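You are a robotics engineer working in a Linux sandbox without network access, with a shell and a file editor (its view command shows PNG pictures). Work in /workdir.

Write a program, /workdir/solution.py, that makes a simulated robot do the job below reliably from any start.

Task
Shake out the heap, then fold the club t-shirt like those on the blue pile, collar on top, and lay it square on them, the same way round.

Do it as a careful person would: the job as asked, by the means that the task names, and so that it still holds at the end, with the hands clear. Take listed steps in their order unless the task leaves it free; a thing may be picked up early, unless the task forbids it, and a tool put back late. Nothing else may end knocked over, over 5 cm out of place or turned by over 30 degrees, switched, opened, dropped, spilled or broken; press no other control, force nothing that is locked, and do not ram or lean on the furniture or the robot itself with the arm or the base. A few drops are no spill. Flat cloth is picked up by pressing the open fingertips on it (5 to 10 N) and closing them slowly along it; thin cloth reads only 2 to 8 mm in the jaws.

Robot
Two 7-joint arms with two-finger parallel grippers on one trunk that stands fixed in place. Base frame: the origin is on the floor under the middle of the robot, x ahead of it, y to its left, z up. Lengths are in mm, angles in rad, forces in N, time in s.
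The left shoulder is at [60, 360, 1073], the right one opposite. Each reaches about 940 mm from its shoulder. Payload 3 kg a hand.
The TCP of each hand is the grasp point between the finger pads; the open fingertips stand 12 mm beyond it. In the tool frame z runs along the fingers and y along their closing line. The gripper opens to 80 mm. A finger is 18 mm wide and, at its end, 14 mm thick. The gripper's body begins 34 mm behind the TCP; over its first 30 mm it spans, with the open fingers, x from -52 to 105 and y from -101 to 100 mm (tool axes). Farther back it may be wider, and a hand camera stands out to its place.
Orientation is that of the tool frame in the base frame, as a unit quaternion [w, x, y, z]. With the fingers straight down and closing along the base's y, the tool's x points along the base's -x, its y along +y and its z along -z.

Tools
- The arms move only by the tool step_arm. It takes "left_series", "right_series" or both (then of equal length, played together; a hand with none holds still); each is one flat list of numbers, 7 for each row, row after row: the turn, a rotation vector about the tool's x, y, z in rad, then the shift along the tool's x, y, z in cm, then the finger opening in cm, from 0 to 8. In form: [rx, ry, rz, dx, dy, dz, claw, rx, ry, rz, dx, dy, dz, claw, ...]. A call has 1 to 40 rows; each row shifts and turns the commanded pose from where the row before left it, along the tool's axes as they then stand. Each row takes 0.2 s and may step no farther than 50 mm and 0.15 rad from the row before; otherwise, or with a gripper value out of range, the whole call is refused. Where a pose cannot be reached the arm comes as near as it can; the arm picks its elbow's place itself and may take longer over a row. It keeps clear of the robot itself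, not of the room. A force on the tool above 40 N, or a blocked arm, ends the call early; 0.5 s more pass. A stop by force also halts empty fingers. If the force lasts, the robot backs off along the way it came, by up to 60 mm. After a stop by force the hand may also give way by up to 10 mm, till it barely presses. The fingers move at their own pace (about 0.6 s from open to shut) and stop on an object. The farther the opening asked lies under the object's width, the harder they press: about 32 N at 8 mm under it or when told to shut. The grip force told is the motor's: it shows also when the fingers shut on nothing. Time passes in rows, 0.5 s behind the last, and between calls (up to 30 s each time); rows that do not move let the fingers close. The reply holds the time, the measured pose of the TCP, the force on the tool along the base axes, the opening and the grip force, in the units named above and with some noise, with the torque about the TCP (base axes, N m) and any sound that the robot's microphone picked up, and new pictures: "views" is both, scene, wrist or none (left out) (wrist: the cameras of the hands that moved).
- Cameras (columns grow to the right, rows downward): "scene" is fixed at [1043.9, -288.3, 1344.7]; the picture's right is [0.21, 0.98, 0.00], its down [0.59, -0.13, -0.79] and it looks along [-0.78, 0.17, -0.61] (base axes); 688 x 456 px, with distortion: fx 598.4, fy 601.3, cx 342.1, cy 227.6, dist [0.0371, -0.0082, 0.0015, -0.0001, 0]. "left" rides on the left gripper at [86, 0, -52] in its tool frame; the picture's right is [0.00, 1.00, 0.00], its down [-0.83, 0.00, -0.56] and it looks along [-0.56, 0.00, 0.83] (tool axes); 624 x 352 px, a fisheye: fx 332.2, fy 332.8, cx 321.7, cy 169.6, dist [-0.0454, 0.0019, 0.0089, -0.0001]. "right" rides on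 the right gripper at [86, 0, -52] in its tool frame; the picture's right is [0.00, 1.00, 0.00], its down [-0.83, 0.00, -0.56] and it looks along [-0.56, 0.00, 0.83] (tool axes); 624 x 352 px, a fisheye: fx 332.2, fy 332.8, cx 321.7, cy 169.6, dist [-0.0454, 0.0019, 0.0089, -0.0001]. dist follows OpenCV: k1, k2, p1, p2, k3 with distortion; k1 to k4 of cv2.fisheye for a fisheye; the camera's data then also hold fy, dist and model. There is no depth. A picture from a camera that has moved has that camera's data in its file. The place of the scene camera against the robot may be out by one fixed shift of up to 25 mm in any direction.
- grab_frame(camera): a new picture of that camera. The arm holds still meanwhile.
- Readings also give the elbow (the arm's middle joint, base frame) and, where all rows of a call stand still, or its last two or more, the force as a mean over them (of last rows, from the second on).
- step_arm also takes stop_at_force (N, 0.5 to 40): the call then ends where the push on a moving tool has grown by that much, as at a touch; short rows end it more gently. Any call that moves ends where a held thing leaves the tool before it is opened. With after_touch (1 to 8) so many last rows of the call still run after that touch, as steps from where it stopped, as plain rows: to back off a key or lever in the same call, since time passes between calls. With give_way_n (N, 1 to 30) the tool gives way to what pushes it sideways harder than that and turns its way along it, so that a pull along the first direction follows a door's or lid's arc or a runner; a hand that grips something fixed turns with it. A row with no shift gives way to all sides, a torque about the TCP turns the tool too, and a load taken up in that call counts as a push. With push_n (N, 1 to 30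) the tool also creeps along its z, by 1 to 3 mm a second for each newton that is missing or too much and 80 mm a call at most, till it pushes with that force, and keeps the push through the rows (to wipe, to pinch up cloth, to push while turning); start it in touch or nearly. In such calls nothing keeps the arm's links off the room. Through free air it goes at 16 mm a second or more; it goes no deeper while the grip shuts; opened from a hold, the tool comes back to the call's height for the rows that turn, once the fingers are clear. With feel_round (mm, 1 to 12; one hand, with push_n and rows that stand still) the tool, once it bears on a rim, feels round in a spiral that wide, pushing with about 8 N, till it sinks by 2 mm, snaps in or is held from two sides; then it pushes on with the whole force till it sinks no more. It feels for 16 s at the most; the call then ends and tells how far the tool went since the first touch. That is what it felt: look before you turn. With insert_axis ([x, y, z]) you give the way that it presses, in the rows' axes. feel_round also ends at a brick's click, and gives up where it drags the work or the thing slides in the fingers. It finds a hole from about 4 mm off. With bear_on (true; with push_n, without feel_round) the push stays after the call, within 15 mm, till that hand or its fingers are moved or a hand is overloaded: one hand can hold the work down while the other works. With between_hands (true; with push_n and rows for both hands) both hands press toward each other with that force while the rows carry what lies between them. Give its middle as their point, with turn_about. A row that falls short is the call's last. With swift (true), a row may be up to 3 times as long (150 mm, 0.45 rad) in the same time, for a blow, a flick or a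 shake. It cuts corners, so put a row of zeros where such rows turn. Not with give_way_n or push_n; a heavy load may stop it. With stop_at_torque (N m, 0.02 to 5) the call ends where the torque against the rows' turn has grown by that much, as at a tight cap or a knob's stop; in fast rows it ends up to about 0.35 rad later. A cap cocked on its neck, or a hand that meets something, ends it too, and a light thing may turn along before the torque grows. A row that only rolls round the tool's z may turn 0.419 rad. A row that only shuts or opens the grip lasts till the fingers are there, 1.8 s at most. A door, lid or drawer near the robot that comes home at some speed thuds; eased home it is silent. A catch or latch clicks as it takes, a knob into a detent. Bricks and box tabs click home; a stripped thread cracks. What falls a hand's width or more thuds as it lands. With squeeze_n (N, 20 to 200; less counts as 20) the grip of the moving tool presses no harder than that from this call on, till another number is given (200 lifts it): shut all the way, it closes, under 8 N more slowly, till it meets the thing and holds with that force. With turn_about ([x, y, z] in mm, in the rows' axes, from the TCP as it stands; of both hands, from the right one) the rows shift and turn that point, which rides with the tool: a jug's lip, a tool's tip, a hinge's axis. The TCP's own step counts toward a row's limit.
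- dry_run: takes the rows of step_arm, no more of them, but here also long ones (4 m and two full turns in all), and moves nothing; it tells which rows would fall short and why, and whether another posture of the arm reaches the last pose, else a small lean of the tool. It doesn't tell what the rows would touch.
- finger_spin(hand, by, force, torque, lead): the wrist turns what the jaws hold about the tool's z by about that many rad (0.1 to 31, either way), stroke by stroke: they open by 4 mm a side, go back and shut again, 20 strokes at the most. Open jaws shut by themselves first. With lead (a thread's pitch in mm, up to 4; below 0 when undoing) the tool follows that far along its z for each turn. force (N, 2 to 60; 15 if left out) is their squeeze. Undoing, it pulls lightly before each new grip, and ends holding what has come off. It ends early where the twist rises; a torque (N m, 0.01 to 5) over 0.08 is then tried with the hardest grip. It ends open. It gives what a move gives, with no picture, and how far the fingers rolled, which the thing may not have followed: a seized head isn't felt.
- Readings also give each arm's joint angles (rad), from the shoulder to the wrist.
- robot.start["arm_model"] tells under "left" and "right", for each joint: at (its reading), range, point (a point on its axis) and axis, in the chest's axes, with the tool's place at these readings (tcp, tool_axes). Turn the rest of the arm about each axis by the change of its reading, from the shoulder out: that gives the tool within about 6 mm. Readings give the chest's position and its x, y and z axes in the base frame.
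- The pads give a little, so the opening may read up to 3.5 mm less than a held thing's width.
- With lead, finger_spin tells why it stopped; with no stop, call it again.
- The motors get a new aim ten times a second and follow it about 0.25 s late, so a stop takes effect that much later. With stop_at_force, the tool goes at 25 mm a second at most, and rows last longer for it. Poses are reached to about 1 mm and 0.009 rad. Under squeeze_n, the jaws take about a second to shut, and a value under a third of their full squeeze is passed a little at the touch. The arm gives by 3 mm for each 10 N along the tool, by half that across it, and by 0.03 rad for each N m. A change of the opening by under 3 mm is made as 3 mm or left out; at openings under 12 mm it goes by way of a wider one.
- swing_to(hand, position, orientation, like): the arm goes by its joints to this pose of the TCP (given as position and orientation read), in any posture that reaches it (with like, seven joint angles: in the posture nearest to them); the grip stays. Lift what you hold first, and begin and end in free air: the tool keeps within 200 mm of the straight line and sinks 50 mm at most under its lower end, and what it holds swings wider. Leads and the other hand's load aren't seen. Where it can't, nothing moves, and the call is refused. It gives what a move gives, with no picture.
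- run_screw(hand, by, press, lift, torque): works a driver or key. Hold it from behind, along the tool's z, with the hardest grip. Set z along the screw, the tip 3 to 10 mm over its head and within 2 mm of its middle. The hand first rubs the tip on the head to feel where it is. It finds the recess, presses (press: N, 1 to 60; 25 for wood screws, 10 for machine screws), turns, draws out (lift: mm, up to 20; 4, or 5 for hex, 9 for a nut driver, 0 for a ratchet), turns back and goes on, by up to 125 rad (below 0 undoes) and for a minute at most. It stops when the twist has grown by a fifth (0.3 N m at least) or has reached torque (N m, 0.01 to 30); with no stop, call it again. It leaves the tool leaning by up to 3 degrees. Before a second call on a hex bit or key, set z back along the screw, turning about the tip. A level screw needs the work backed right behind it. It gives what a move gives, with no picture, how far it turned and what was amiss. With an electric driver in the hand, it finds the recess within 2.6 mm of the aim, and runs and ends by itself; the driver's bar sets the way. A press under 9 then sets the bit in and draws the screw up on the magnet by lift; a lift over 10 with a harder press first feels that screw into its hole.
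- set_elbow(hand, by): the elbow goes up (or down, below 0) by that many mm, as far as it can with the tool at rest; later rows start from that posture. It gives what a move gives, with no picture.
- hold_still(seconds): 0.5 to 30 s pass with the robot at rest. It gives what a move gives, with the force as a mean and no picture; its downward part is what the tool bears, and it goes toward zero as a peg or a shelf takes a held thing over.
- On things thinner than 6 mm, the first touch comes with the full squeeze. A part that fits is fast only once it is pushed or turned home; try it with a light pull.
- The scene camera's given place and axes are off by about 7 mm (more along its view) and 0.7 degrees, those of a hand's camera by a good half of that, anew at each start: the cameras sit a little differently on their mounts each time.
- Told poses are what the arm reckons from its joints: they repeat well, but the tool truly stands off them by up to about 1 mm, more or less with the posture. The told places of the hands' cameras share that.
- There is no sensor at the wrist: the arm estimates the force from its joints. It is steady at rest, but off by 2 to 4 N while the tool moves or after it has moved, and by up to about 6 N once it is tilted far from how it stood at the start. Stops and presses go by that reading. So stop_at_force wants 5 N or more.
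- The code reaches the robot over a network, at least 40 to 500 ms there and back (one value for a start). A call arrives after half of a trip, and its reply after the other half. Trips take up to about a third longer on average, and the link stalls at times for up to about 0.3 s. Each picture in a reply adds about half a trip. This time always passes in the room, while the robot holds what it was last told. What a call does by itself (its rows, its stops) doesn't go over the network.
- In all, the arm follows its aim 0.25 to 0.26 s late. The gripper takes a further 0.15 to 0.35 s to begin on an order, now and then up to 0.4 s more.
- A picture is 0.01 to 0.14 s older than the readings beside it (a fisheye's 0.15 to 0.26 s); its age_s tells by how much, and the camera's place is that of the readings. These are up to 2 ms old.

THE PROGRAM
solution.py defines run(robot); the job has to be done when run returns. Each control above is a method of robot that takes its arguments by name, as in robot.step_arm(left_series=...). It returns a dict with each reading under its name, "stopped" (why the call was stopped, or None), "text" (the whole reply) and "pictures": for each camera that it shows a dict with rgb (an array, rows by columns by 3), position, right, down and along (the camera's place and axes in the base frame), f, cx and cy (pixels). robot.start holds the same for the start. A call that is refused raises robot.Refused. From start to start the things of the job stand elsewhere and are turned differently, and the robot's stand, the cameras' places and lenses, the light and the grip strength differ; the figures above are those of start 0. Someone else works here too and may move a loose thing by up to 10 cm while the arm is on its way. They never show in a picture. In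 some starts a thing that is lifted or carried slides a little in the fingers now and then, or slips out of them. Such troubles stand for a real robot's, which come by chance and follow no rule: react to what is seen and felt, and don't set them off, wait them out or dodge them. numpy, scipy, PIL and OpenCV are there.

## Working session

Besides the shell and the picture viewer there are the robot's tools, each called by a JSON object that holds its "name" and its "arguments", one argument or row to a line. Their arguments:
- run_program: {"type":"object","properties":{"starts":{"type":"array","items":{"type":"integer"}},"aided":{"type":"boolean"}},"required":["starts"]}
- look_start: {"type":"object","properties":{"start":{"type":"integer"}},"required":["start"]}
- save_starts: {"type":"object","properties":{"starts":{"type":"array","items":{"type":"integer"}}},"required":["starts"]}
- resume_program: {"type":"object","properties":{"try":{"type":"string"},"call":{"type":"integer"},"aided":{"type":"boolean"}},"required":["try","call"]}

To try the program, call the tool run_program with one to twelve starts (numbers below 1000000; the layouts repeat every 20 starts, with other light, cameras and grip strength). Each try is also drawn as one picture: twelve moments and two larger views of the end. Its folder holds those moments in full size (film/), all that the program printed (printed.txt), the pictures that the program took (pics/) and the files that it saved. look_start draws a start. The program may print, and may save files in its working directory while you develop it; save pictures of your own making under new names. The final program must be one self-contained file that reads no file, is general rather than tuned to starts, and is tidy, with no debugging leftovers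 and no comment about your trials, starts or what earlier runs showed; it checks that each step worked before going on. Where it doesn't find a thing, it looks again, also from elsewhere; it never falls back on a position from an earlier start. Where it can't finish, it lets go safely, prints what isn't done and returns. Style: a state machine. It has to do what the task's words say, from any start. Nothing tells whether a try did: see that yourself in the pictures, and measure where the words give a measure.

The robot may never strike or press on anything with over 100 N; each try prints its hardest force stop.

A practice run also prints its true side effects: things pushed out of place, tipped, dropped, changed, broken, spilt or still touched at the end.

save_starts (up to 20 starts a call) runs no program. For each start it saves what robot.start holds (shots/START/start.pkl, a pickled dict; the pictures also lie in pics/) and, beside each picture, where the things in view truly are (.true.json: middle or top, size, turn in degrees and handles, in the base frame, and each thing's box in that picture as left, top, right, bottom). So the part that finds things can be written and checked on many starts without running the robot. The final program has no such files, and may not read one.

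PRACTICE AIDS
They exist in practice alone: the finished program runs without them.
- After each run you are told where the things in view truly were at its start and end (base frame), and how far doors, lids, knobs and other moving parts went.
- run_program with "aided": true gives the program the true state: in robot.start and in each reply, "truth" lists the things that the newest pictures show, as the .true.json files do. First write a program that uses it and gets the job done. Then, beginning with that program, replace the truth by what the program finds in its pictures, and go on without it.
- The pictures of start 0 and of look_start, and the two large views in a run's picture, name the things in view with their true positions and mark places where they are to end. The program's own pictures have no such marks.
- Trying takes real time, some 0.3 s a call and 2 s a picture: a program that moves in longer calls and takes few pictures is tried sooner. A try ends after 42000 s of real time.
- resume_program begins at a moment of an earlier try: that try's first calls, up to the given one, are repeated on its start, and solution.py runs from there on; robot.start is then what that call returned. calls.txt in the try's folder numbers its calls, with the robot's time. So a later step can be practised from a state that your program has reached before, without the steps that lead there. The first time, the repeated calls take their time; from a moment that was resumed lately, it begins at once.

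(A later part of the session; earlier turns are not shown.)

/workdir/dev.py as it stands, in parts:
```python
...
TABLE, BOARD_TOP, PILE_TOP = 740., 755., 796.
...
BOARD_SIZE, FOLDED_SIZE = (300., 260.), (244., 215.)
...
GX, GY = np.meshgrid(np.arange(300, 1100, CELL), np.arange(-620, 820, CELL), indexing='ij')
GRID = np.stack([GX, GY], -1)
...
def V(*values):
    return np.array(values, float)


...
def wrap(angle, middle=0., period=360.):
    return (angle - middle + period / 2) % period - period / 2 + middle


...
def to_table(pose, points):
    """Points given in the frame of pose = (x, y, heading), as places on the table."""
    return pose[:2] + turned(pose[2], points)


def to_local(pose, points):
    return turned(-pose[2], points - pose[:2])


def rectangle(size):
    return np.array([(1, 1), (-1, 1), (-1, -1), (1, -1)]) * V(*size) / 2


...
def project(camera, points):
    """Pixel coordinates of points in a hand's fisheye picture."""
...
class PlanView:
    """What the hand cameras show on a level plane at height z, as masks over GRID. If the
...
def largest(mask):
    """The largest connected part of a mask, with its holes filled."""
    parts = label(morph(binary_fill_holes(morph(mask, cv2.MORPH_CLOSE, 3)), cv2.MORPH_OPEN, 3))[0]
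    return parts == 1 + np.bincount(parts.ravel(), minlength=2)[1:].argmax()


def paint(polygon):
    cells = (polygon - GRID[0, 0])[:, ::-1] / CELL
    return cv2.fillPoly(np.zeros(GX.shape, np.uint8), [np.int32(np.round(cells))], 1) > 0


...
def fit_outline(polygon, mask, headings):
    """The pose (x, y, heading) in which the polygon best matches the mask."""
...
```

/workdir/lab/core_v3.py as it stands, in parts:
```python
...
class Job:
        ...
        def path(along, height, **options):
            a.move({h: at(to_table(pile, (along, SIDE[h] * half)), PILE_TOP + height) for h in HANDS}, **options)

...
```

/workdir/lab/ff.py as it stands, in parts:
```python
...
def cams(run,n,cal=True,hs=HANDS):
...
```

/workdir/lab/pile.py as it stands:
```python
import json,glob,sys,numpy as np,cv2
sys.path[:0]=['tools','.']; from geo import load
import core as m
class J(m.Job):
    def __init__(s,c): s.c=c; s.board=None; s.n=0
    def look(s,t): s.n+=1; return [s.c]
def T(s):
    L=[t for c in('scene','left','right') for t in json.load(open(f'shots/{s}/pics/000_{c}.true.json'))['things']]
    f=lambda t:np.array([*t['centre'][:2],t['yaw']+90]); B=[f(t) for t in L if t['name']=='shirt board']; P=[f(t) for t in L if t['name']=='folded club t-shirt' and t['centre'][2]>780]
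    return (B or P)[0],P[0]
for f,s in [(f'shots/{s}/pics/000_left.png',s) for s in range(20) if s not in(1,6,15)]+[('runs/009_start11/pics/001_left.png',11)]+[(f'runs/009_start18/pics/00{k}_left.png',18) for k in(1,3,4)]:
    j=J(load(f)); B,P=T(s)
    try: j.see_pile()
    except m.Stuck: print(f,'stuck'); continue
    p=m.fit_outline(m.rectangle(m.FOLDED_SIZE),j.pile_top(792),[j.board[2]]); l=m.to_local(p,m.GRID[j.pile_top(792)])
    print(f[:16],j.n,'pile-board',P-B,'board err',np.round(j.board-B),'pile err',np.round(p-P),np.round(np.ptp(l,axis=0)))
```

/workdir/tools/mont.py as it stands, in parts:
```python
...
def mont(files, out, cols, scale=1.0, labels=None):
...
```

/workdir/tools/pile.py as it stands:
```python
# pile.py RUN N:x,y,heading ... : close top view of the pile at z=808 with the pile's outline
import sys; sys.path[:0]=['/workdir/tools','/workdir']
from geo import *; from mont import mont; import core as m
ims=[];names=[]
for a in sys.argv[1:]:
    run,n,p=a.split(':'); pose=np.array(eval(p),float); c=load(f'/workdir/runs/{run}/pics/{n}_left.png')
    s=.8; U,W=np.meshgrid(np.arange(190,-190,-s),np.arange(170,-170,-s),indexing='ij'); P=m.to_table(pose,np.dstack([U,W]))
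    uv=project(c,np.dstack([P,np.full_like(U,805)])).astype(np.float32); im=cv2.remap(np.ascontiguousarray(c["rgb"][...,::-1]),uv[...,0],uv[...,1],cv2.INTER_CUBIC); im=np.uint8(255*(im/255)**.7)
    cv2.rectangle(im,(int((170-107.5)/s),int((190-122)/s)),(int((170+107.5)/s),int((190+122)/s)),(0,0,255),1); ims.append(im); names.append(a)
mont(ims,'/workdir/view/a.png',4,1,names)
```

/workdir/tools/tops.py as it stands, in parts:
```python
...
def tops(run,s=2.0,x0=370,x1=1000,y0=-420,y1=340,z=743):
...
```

```bash
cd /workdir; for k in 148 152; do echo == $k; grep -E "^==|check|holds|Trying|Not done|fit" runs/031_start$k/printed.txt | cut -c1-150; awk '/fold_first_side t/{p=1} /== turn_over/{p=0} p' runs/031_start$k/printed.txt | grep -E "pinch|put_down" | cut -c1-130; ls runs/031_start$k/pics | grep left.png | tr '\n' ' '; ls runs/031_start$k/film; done
```

```text
== 148
== calibrate [{l:[5,-1,0],r:[-1,1,0]}] -> find_pile t12 r40
== clear_table -> shake_out t34 r102
== shake_out -> take_tip t61 r565
== take_tip -> trail_out t68 r655
== trail_out -> stretch_ends t80 r944
== stretch_ends -> spread t102 r1458
  fit [ 936. -254.  141.] down share 0.59
  holds [69,sleeve,True,right] [109,shoulder,False,right] [119,shoulder,True,right] [139,sleeve,False,right] [{r:[790,-338],l:[500,-217]}]
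== spread -> spread t138 r1983
  fit [ 685. -321.  100.] up share 0.76
  check lies_open False [17, 71, 3, 2, 4, 21, 10] (22, 28, 24, 22, 35, 45, 40)
  holds [83,shoulder,False,right] [102,shoulder,False,right] [106,sleeve,True,right] [112,shoulder,True,right] [{r:[575,-287],l:[473,67]}]
== spread -> spread t167 r2547
  fit [ 588. -321.   89.] up share 0.81
  check lies_open True [4, 14, 15, 8, -7, 20, -1] (22, 28, 24, 22, 35, 45, 40)
== spread -> fold_first_side t173 r2595
== fold_first_side -> fold_other_side t186 r2790
  fit [ 523. -324.   85.] down share 0.69
  check fold_other_side True [4, -19, -1] (14, 45, 45)
  check fold_other_side True [4, -19, -1, 3, 6, 10, 4] (14, 22, 25, 20, 28, 26, 26)
== fold_other_side -> turn_over t204 r2996
  check turn_over True [1, 16] (24, 34)
== turn_over -> bring_pile t235 r3542
  check bring_pile False [28, 10, 40, 27, 3, -15] (14, 14, 32, 24, 20, 26)
== bring_pile -> take_strip t273 r3788
== take_strip -> lay_on_pile t283 r4058
== lay_on_pile -> check_result t294 r4327
  check check_result True [3, 16, 5, 21, 6, 1, 10] (22, 22, 30, 30, 22, 22, 12)
== check_result -> return_pile t302 r4426
  check return_pile True [0, 0, 0] (1.6, 1.6, 2)
== return_pile -> None t324 r4550
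 #41 pinch n17 179+3.0 l[706,103,774]e1 g3.4 q0.4,-0.4,0.8 r[684,-296,774]e2 g3.8 q0.1,-0.0,0.6 
 #42 put_down n29 186+0.7 l[470,108,763]e1 g3.4 q0.6,-0.3,0.7 r[470,-297,764]e1 g3.8 q0.1,-0.0,0.7 
 #45 pinch n17 201+6.2 l[793,14,776]e3 g5.8 q0.2,-0.2,0.7 r[676,-318,773]e2 g3.8 q-0.0,0.0,0.5 
 #46 put_down n11 204+0.7 l[586,29,772]e2 g5.6 q0.2,-0.3,0.6 r[630,-315,771]e2 g3.8 q-0.0,0.0,0.4 
 #49 pinch n32 220+3.3 l[646,108,774]e2 g3.8 q0.3,-0.4,0.6 r[472,107,776]e2 g4.7 q-0.1,-1.0,0.3 
 #53 put_down n22 235+0.6 l[784,3,767]e4 g3.8 q0.1,-0.1,0.4 r[780,-174,768]e4 g4.4 q0.0,0.0,0.2 
000_left.png 001_left.png 003_left.png 005_left.png 006_left.png 010_left.png 013_left.png 014_left.png 021_left.png 040_left.png 050_left.png 058_left.png 064_left.png 069_left.png 078_left.png 081_left.png 087_left.png 090_left.png 096_left.png 100_left.png 104_left.png 00_0s.png
01_22s.png
02_37s.png
03_59s.png
04_80s.png
05_102s.png
06_127s.png
07_161s.png
08_201s.png
09_248s.png
10_283s.png
11_324s.png
== 152
== calibrate [{l:[-2,3,0],r:[-4,-6,0]}] -> find_pile t12 r39
== clear_table -> shake_out t28 r88
== shake_out -> take_tip t51 r503
== take_tip -> trail_out t61 r661
== trail_out -> stretch_ends t73 r891
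== stretch_ends -> spread t93 r1370
  fit [ 979. -197.  148.] down share 0.54
  holds [104,sleeve,True,right] [142,shoulder,False,right] [152,shoulder,True,right] [174,sleeve,False,right] [{r:[801,-286],l:[542,-205]}]
== spread -> spread t129 r1935
  fit [ 673. -332.   99.] up share 0.75
  check lies_open False [16, 81, 3, 3, -1, 17, 9] (22, 28, 24, 22, 35, 45, 40)
  holds [119,shoulder,False,right] [120,shoulder,False,right] [129,shoulder,True,right] [200,shoulder,True,right] [{r:[836,-231],l:[750,103]}]
== spread -> spread t154 r2414
  fit [ 584. -330.   90.] down share 0.82
  holds [28,shoulder,False,right] [99,hem,True,left] [99,hem,True,right] [99,shoulder,False,right] [{r:[732,-301],l:[730,88]}]
== spread -> spread t181 r2835
  fit [ 585. -330.   90.] up share 0.82
  check lies_open True [6, 4, 6, 3, -1, 8, 0] (22, 28, 24, 22, 35, 45, 40)
== spread -> fold_first_side t187 r2873
== fold_first_side -> fold_other_side t203 r3074
  fit [ 533. -325.   86.] down share 0.72
  check fold_other_side True [2, -8, 1] (14, 45, 45)
  check fold_other_side True [2, -8, 1, 4, 2, 4, 3] (14, 22, 25, 20, 28, 26, 26)
== fold_other_side -> turn_over t218 r3258
  check turn_over True [2, 7] (24, 34)
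== turn_over -> bring_pile t248 r3732
  check bring_pile False [21, 2, 4, 20, 1, -1] (14, 14, 32, 24, 20, 26)
== bring_pile -> take_strip t275 r3918
== take_strip -> lay_on_pile t285 r4150
== lay_on_pile -> check_result t295 r4416
  check check_result True [4, 10, 5, 20, 3, 14, 0] (22, 22, 30, 30, 22, 22, 12)
== check_result -> return_pile t303 r4497
  check return_pile True [1, 0, 0] (1.6, 1.6, 2)
== return_pile -> None t363 r4736
 #48 pinch n17 197+6.5 l[701,102,774]e1 g3.2 q0.5,-0.6,0.8 r[681,-318,774]e2 g3.2 q0.0,-0.1,0.6 
 #49 put_down n29 203+0.6 l[470,117,765]e1 g3.0 q0.6,-0.4,0.8 r[470,-308,765]e2 g3.0 q0.1,-0.0,0.7 
 #52 pinch n18 216+2.8 l[795,20,776]e1 g3.5 q0.2,-0.2,0.7 r[684,-318,774]e1 g3.0 q-0.0,0.0,0.6 
 #53 put_down n11 218+0.5 l[584,32,773]e1 g3.5 q0.2,-0.3,0.6 r[630,-315,773]e2 g3.0 q-0.0,0.0,0.4 
 #56 pinch n32 234+3.0 l[642,122,774]e1 g3.8 q0.3,-0.4,0.6 r[472,119,775]e3 g4.2 q-0.1,-1.0,0.3 
 #60 put_down n22 248+0.8 l[782,3,765]e2 g3.8 q0.1,-0.1,0.3 r[777,-173,764]e4 g4.0 q0.0,0.1,0.2 
000_left.png 001_left.png 003_left.png 005_left.png 006_left.png 010_left.png 014_left.png 022_left.png 040_left.png 051_left.png 059_left.png 069_left.png 074_left.png 079_left.png 088_left.png 092_left.png 098_left.png 104_left.png 108_left.png 112_left.png 114_left.png 117_left.png 119_left.png 122_left.png 00_0s.png
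01_22s.png
02_38s.png
03_67s.png
04_87s.png
05_114s.png
06_141s.png
07_169s.png
08_208s.png
09_269s.png
10_322s.png
11_363s.png
```

View /workdir/runs/031_start148/film.png

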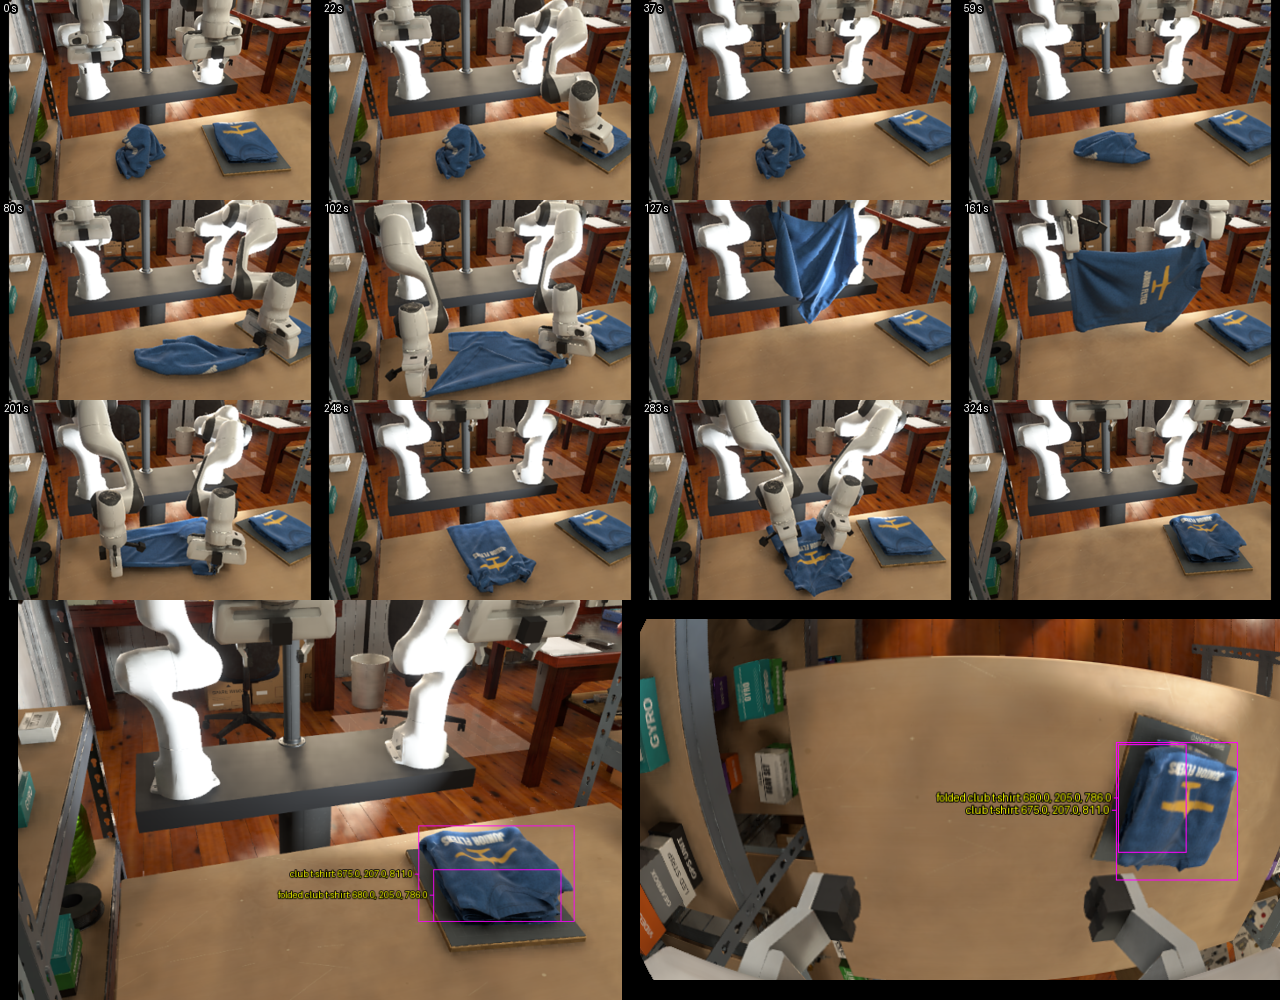

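View /workdir/runs/031_start152/film.png

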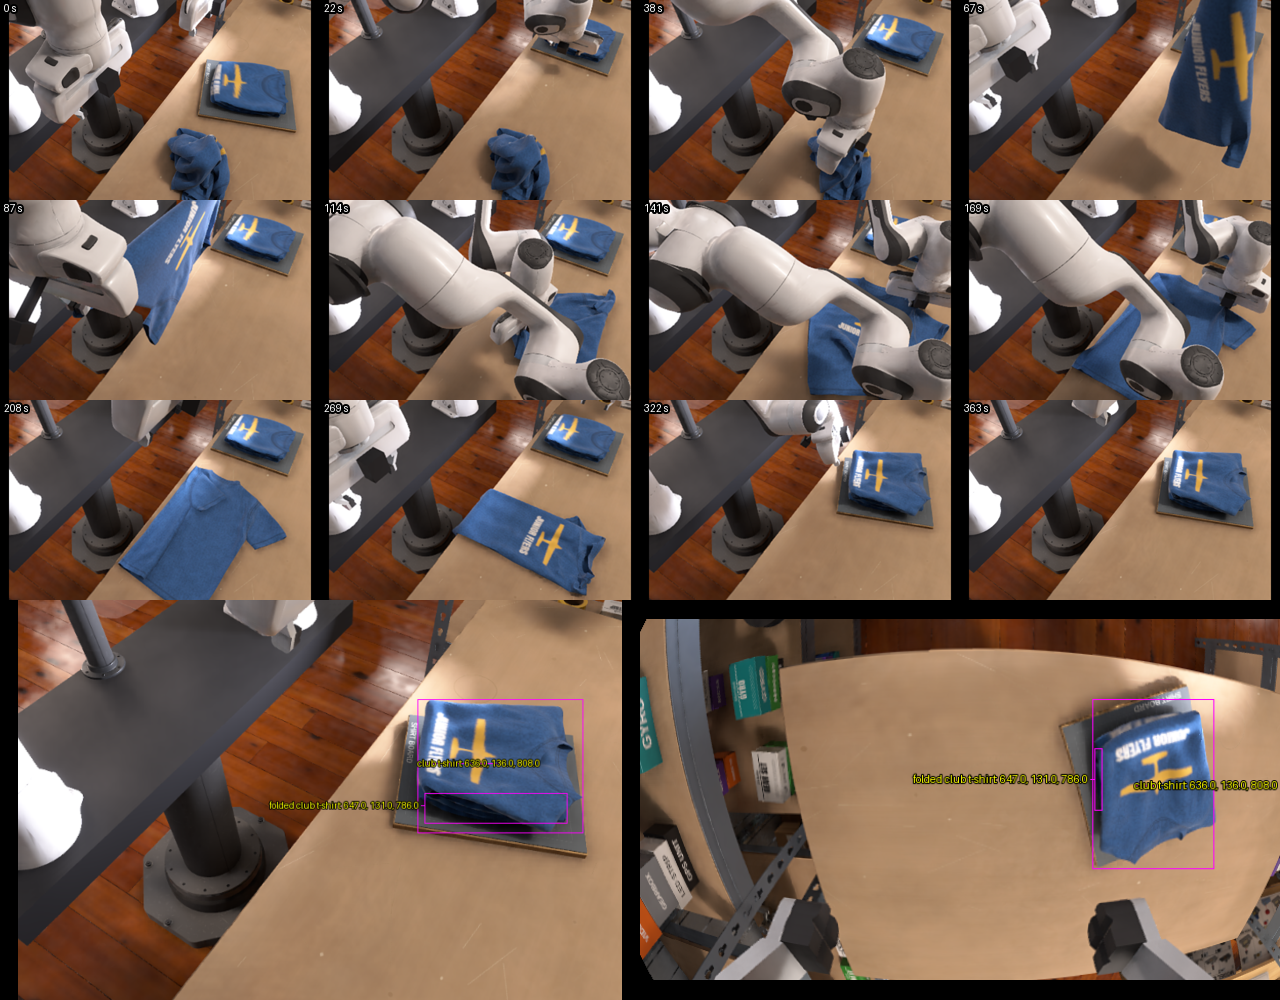

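```bash
cd /workdir && python3 tools/pile.py 031_start148:096:657,279,-9 031_start148:104:678,207,-9 031_start152:104:602,277,2 031_start152:122:629,125,21 && cat > lab/z.py <<'E'
import sys; sys.path[:0]=['/workdir/tools','/workdir']
import geo, tops as T_, numpy as np, re, ast; from mont import mont
def load(f):
    c=geo.load(f); t=open(f.split('/pics')[0]+'/printed.txt').read(); e=re.search(r'l:(\[.*?\]),r:(\[.*?\])',t)
    c['position']=np.array(c['position'])-ast.literal_eval(e.group(1 if 'left' in f else 2)); return c
T_.load=load
T=[]
for a in sys.argv[1:]:
    r,ns=a.split(':'); A=T_.tops('runs/'+r,1.25,400,900,-360,200)
    T+=[(r[-3:]+' '+n,np.uint8(255*(im/255)**.65)) for n,im in A if n in ns.split(',')]
mont([t[1] for t in T],'view/b.png',3,1.2,[t[0] for t in T])
E
python3 lab/z.py 031_start148:064,069,078 031_start152:074,079,088; sed -n '/== check_result/,$p' runs/031_start152/printed.txt | head -3; grep -n "board" runs/031_start152/printed.txt
```

```text
== check_result -> return_pile t303 r4497
 #76 push n31 310+0.9 l[541,256,861]e2 g79.8 q0.6,1.3,0.4 r[401,-371,1121]e1 g80.0 q0.0,0.0,1.3 
 #77 look n19 314+0.5 l[547,120,1212]e1 g79.8 q0.7,0.0,1.7 r[510,-191,1213]e1 g80.0 q0.3,0.1,1.6 
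7:  board [654. 123.  20.] []
12:  board [596. 396.   2.] []
95:  board [597. 395.   2.] []
100:  board [602. 277.   2.] []
115:  board [632. 125.  23.] []
118:  board [630. 125.  21.] []
121:  board [630. 126.  21.] []
124:  board [630. 124.  21.] []
127:  board [631. 126.  21.] []
130:  board [629. 125.  21.] []
```

View /workdir/view/a.png

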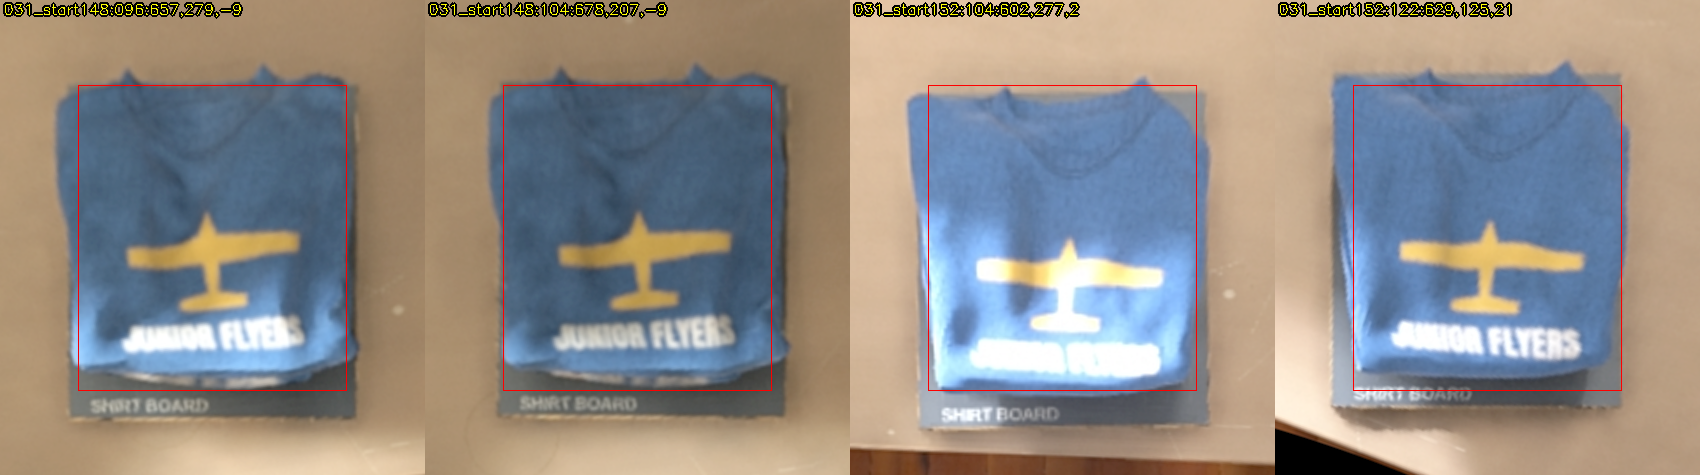

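View /workdir/view/b.png

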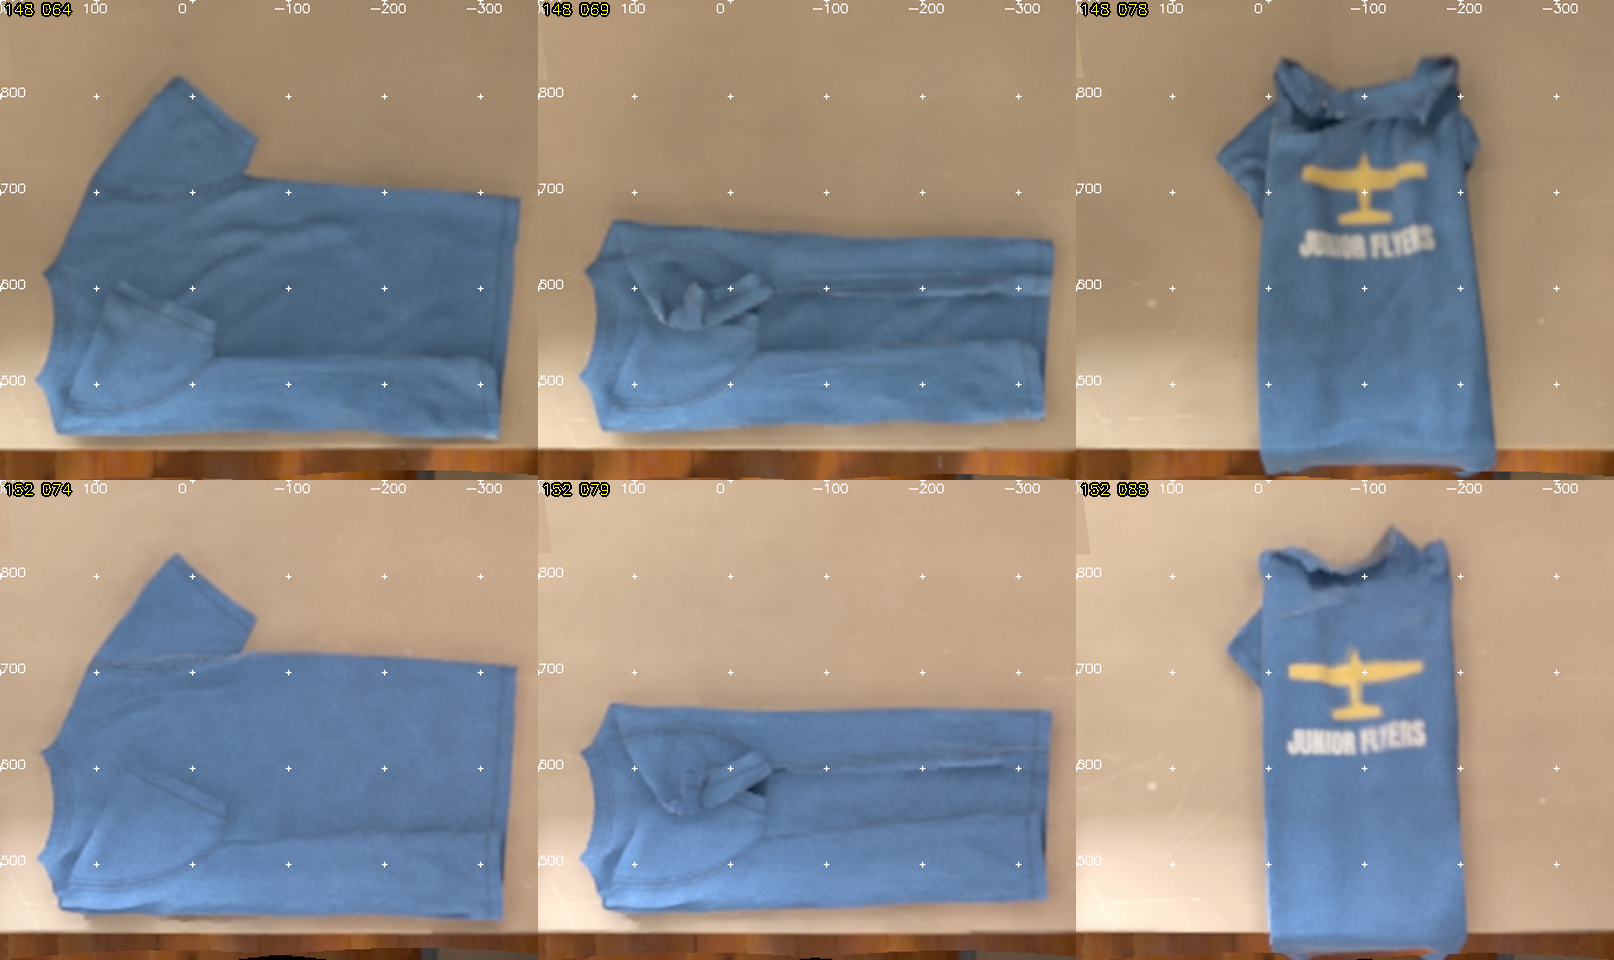

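```bash
cd /workdir && cat > lab/sp.py <<'E'
import sys,re,ast; sys.path[:0]=['/workdir/tools','/workdir','/workdir/lab']
from ff import *; from mont import mont
def cal(run,n):
    e=re.search(r'l:(\[.*?\]),r:(\[.*?\])',open(f'runs/{run}/printed.txt').read()); C=cams(run,n)
    if e:
        for c,k in zip(C,(1,2)): c['position']=V(*c['position'])-ast.literal_eval(e.group(k))
    return C
if __name__=='__main__':
  T=[];N=[]
  for run,n,true in (('031_start152','122',(644,131,21)),('031_start152','108',(644,131,21)),('031_start148','104',(677,207,-9)),('031_start152','104',(602,277,2)),('031_start148','096',(657,279,-9)),('028_start138','191',(620,261,-4)),('023_start104','096',(665,299,-5)),('031_start152','098',(602,277,2))):
    C=cal(run,n); v=PlanView(C[:1],BOARD_TOP); true=V(*true)
    out=[fit_outline(rectangle(V(*BOARD_SIZE)-8)+np.outer((1,0,0,1),(e,0)),v.covered,range(-90,90,10)) for e in (16,8,0)]
    L=to_local(true,GRID[largest(v.covered&paint(to_table(true,rectangle((400,360)))))]); mid=np.abs(L[:,1])<100
    print(run,n,[np.round(V(*to_local(true,o[:2]),wrap(o[2]-true[2],0,180))).tolist() for o in out],'near/far',L[mid,0].min().round(),L[mid,0].max().round())
    u,w=project(C[0],np.dstack([GX,GY,np.full_like(GX,BOARD_TOP)])); im=cv2.remap(np.ascontiguousarray(C[0]['rgb'][...,::-1]),u,w,cv2.INTER_LINEAR)
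    for mk,col in ((v.covered,(0,255,0)),(paint(to_table(true,rectangle(BOARD_SIZE))),(0,0,255))): cv2.drawContours(im,cv2.findContours(np.uint8(mk),cv2.RETR_LIST,cv2.CHAIN_APPROX_NONE)[0],-1,col,1)
    i,k=int((true[0]-300)/2),int((true[1]+620)/2); T.append(np.ascontiguousarray(im[i+110:i-110:-1,k+100:k-100:-1])); N.append(run[-3:]+' '+n)
  mont(T,'view/b.png',4,2,N)
E
python3 lab/sp.py
```

```text
031_start152 122 [[-17.0, -0.0, -0.0], [-5.0, -0.0, -0.0], [-3.0, -0.0, -0.0]] near/far -150.0 154.0
031_start152 108 [[-14.0, -1.0, 2.0], [-14.0, -1.0, 2.0], [-12.0, -1.0, 2.0]] near/far -163.0 147.0
031_start148 104 [[2.0, -0.0, 0.0], [2.0, -0.0, 0.0], [4.0, -0.0, 0.0]] near/far -144.0 165.0
031_start152 104 [[-1.0, -2.0, 1.0], [-1.0, -2.0, 1.0], [1.0, -2.0, 1.0]] near/far -147.0 160.0
031_start148 096 [[-0.0, 5.0, 0.0], [-0.0, 5.0, 1.0], [2.0, 5.0, 1.0]] near/far -146.0 164.0
028_start138 191 [[-1.0, -0.0, -0.0], [0.0, 0.0, 0.0], [2.0, 2.0, 1.0]] near/far -147.0 166.0
023_start104 096 [[-0.0, 2.0, 0.0], [-0.0, 2.0, 0.0], [2.0, 2.0, 0.0]] near/far -146.0 172.0
031_start152 098 [[-16.0, 0.0, 0.0], [-7.0, 0.0, 0.0], [-0.0, 0.0, 0.0]] near/far -147.0 146.0
```

View /workdir/view/b.png

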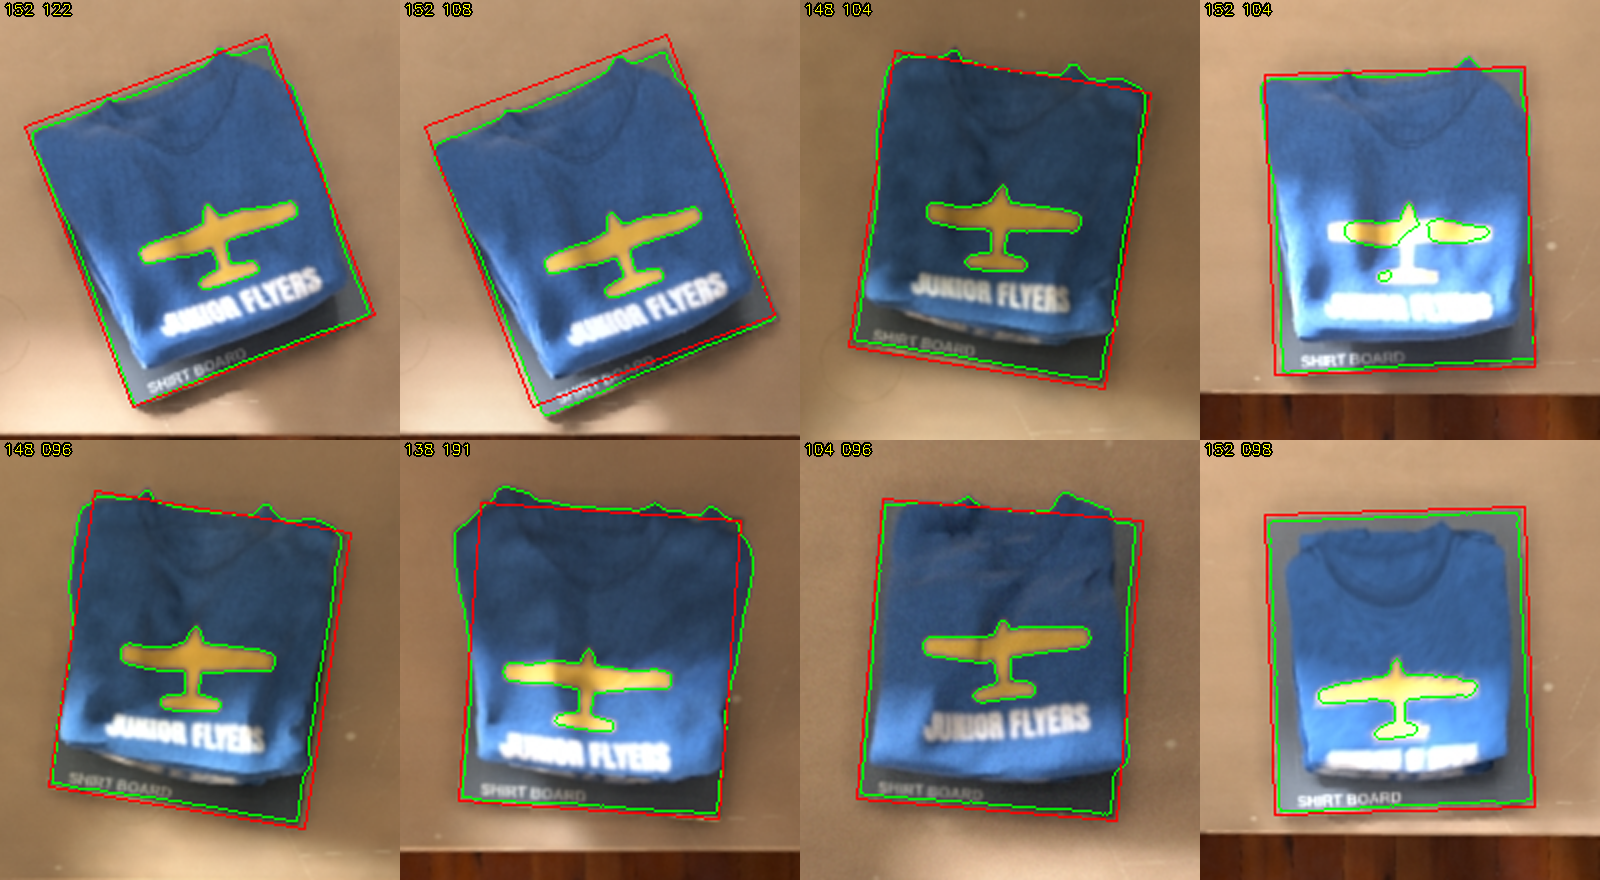

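```bash
cd /workdir; ls; wc -l core.py; cat tools/short.py tools/build.sh; cat tools/ed.py
```

```text
batch
core.py
dev.py
f1.txt
f2.txt
fruns
lab
meter.txt
pics
runs
shots
sim
solution.py
start0
tools
view
1303 core.py

REDO_UNTIL, TIME_LIMIT = 0, 340
#!/bin/bash
cd /workdir; cat core.py tools/tail.py $@ > dev.py
def edit(path,*pairs):
    s=open(path).read()
    for a,b in zip(pairs[::2],pairs[1::2]):
        assert s.count(a)==1,(s.count(a),a[:80])
        s=s.replace(a,b)
    open(path,'w').write(s)
def swap(path,name,new,indent='    '):
    """replace the def called name"""
    import re
    s=open(path).read(); m=re.search(rf'^{indent}def {name}\(.*?(?=^{indent}def |^{indent}# ----|^\S|\Z)' if indent else rf'^def {name}\(.*?\n(?=\n\n\S|\Z)',s,re.S|re.M); assert m,name
    tail=len(m.group(0))-len(m.group(0).rstrip('\n'))
    open(path,'w').write(s[:m.start()]+(new.strip('\n')+'\n'*tail if new else '')+s[m.end():])
```

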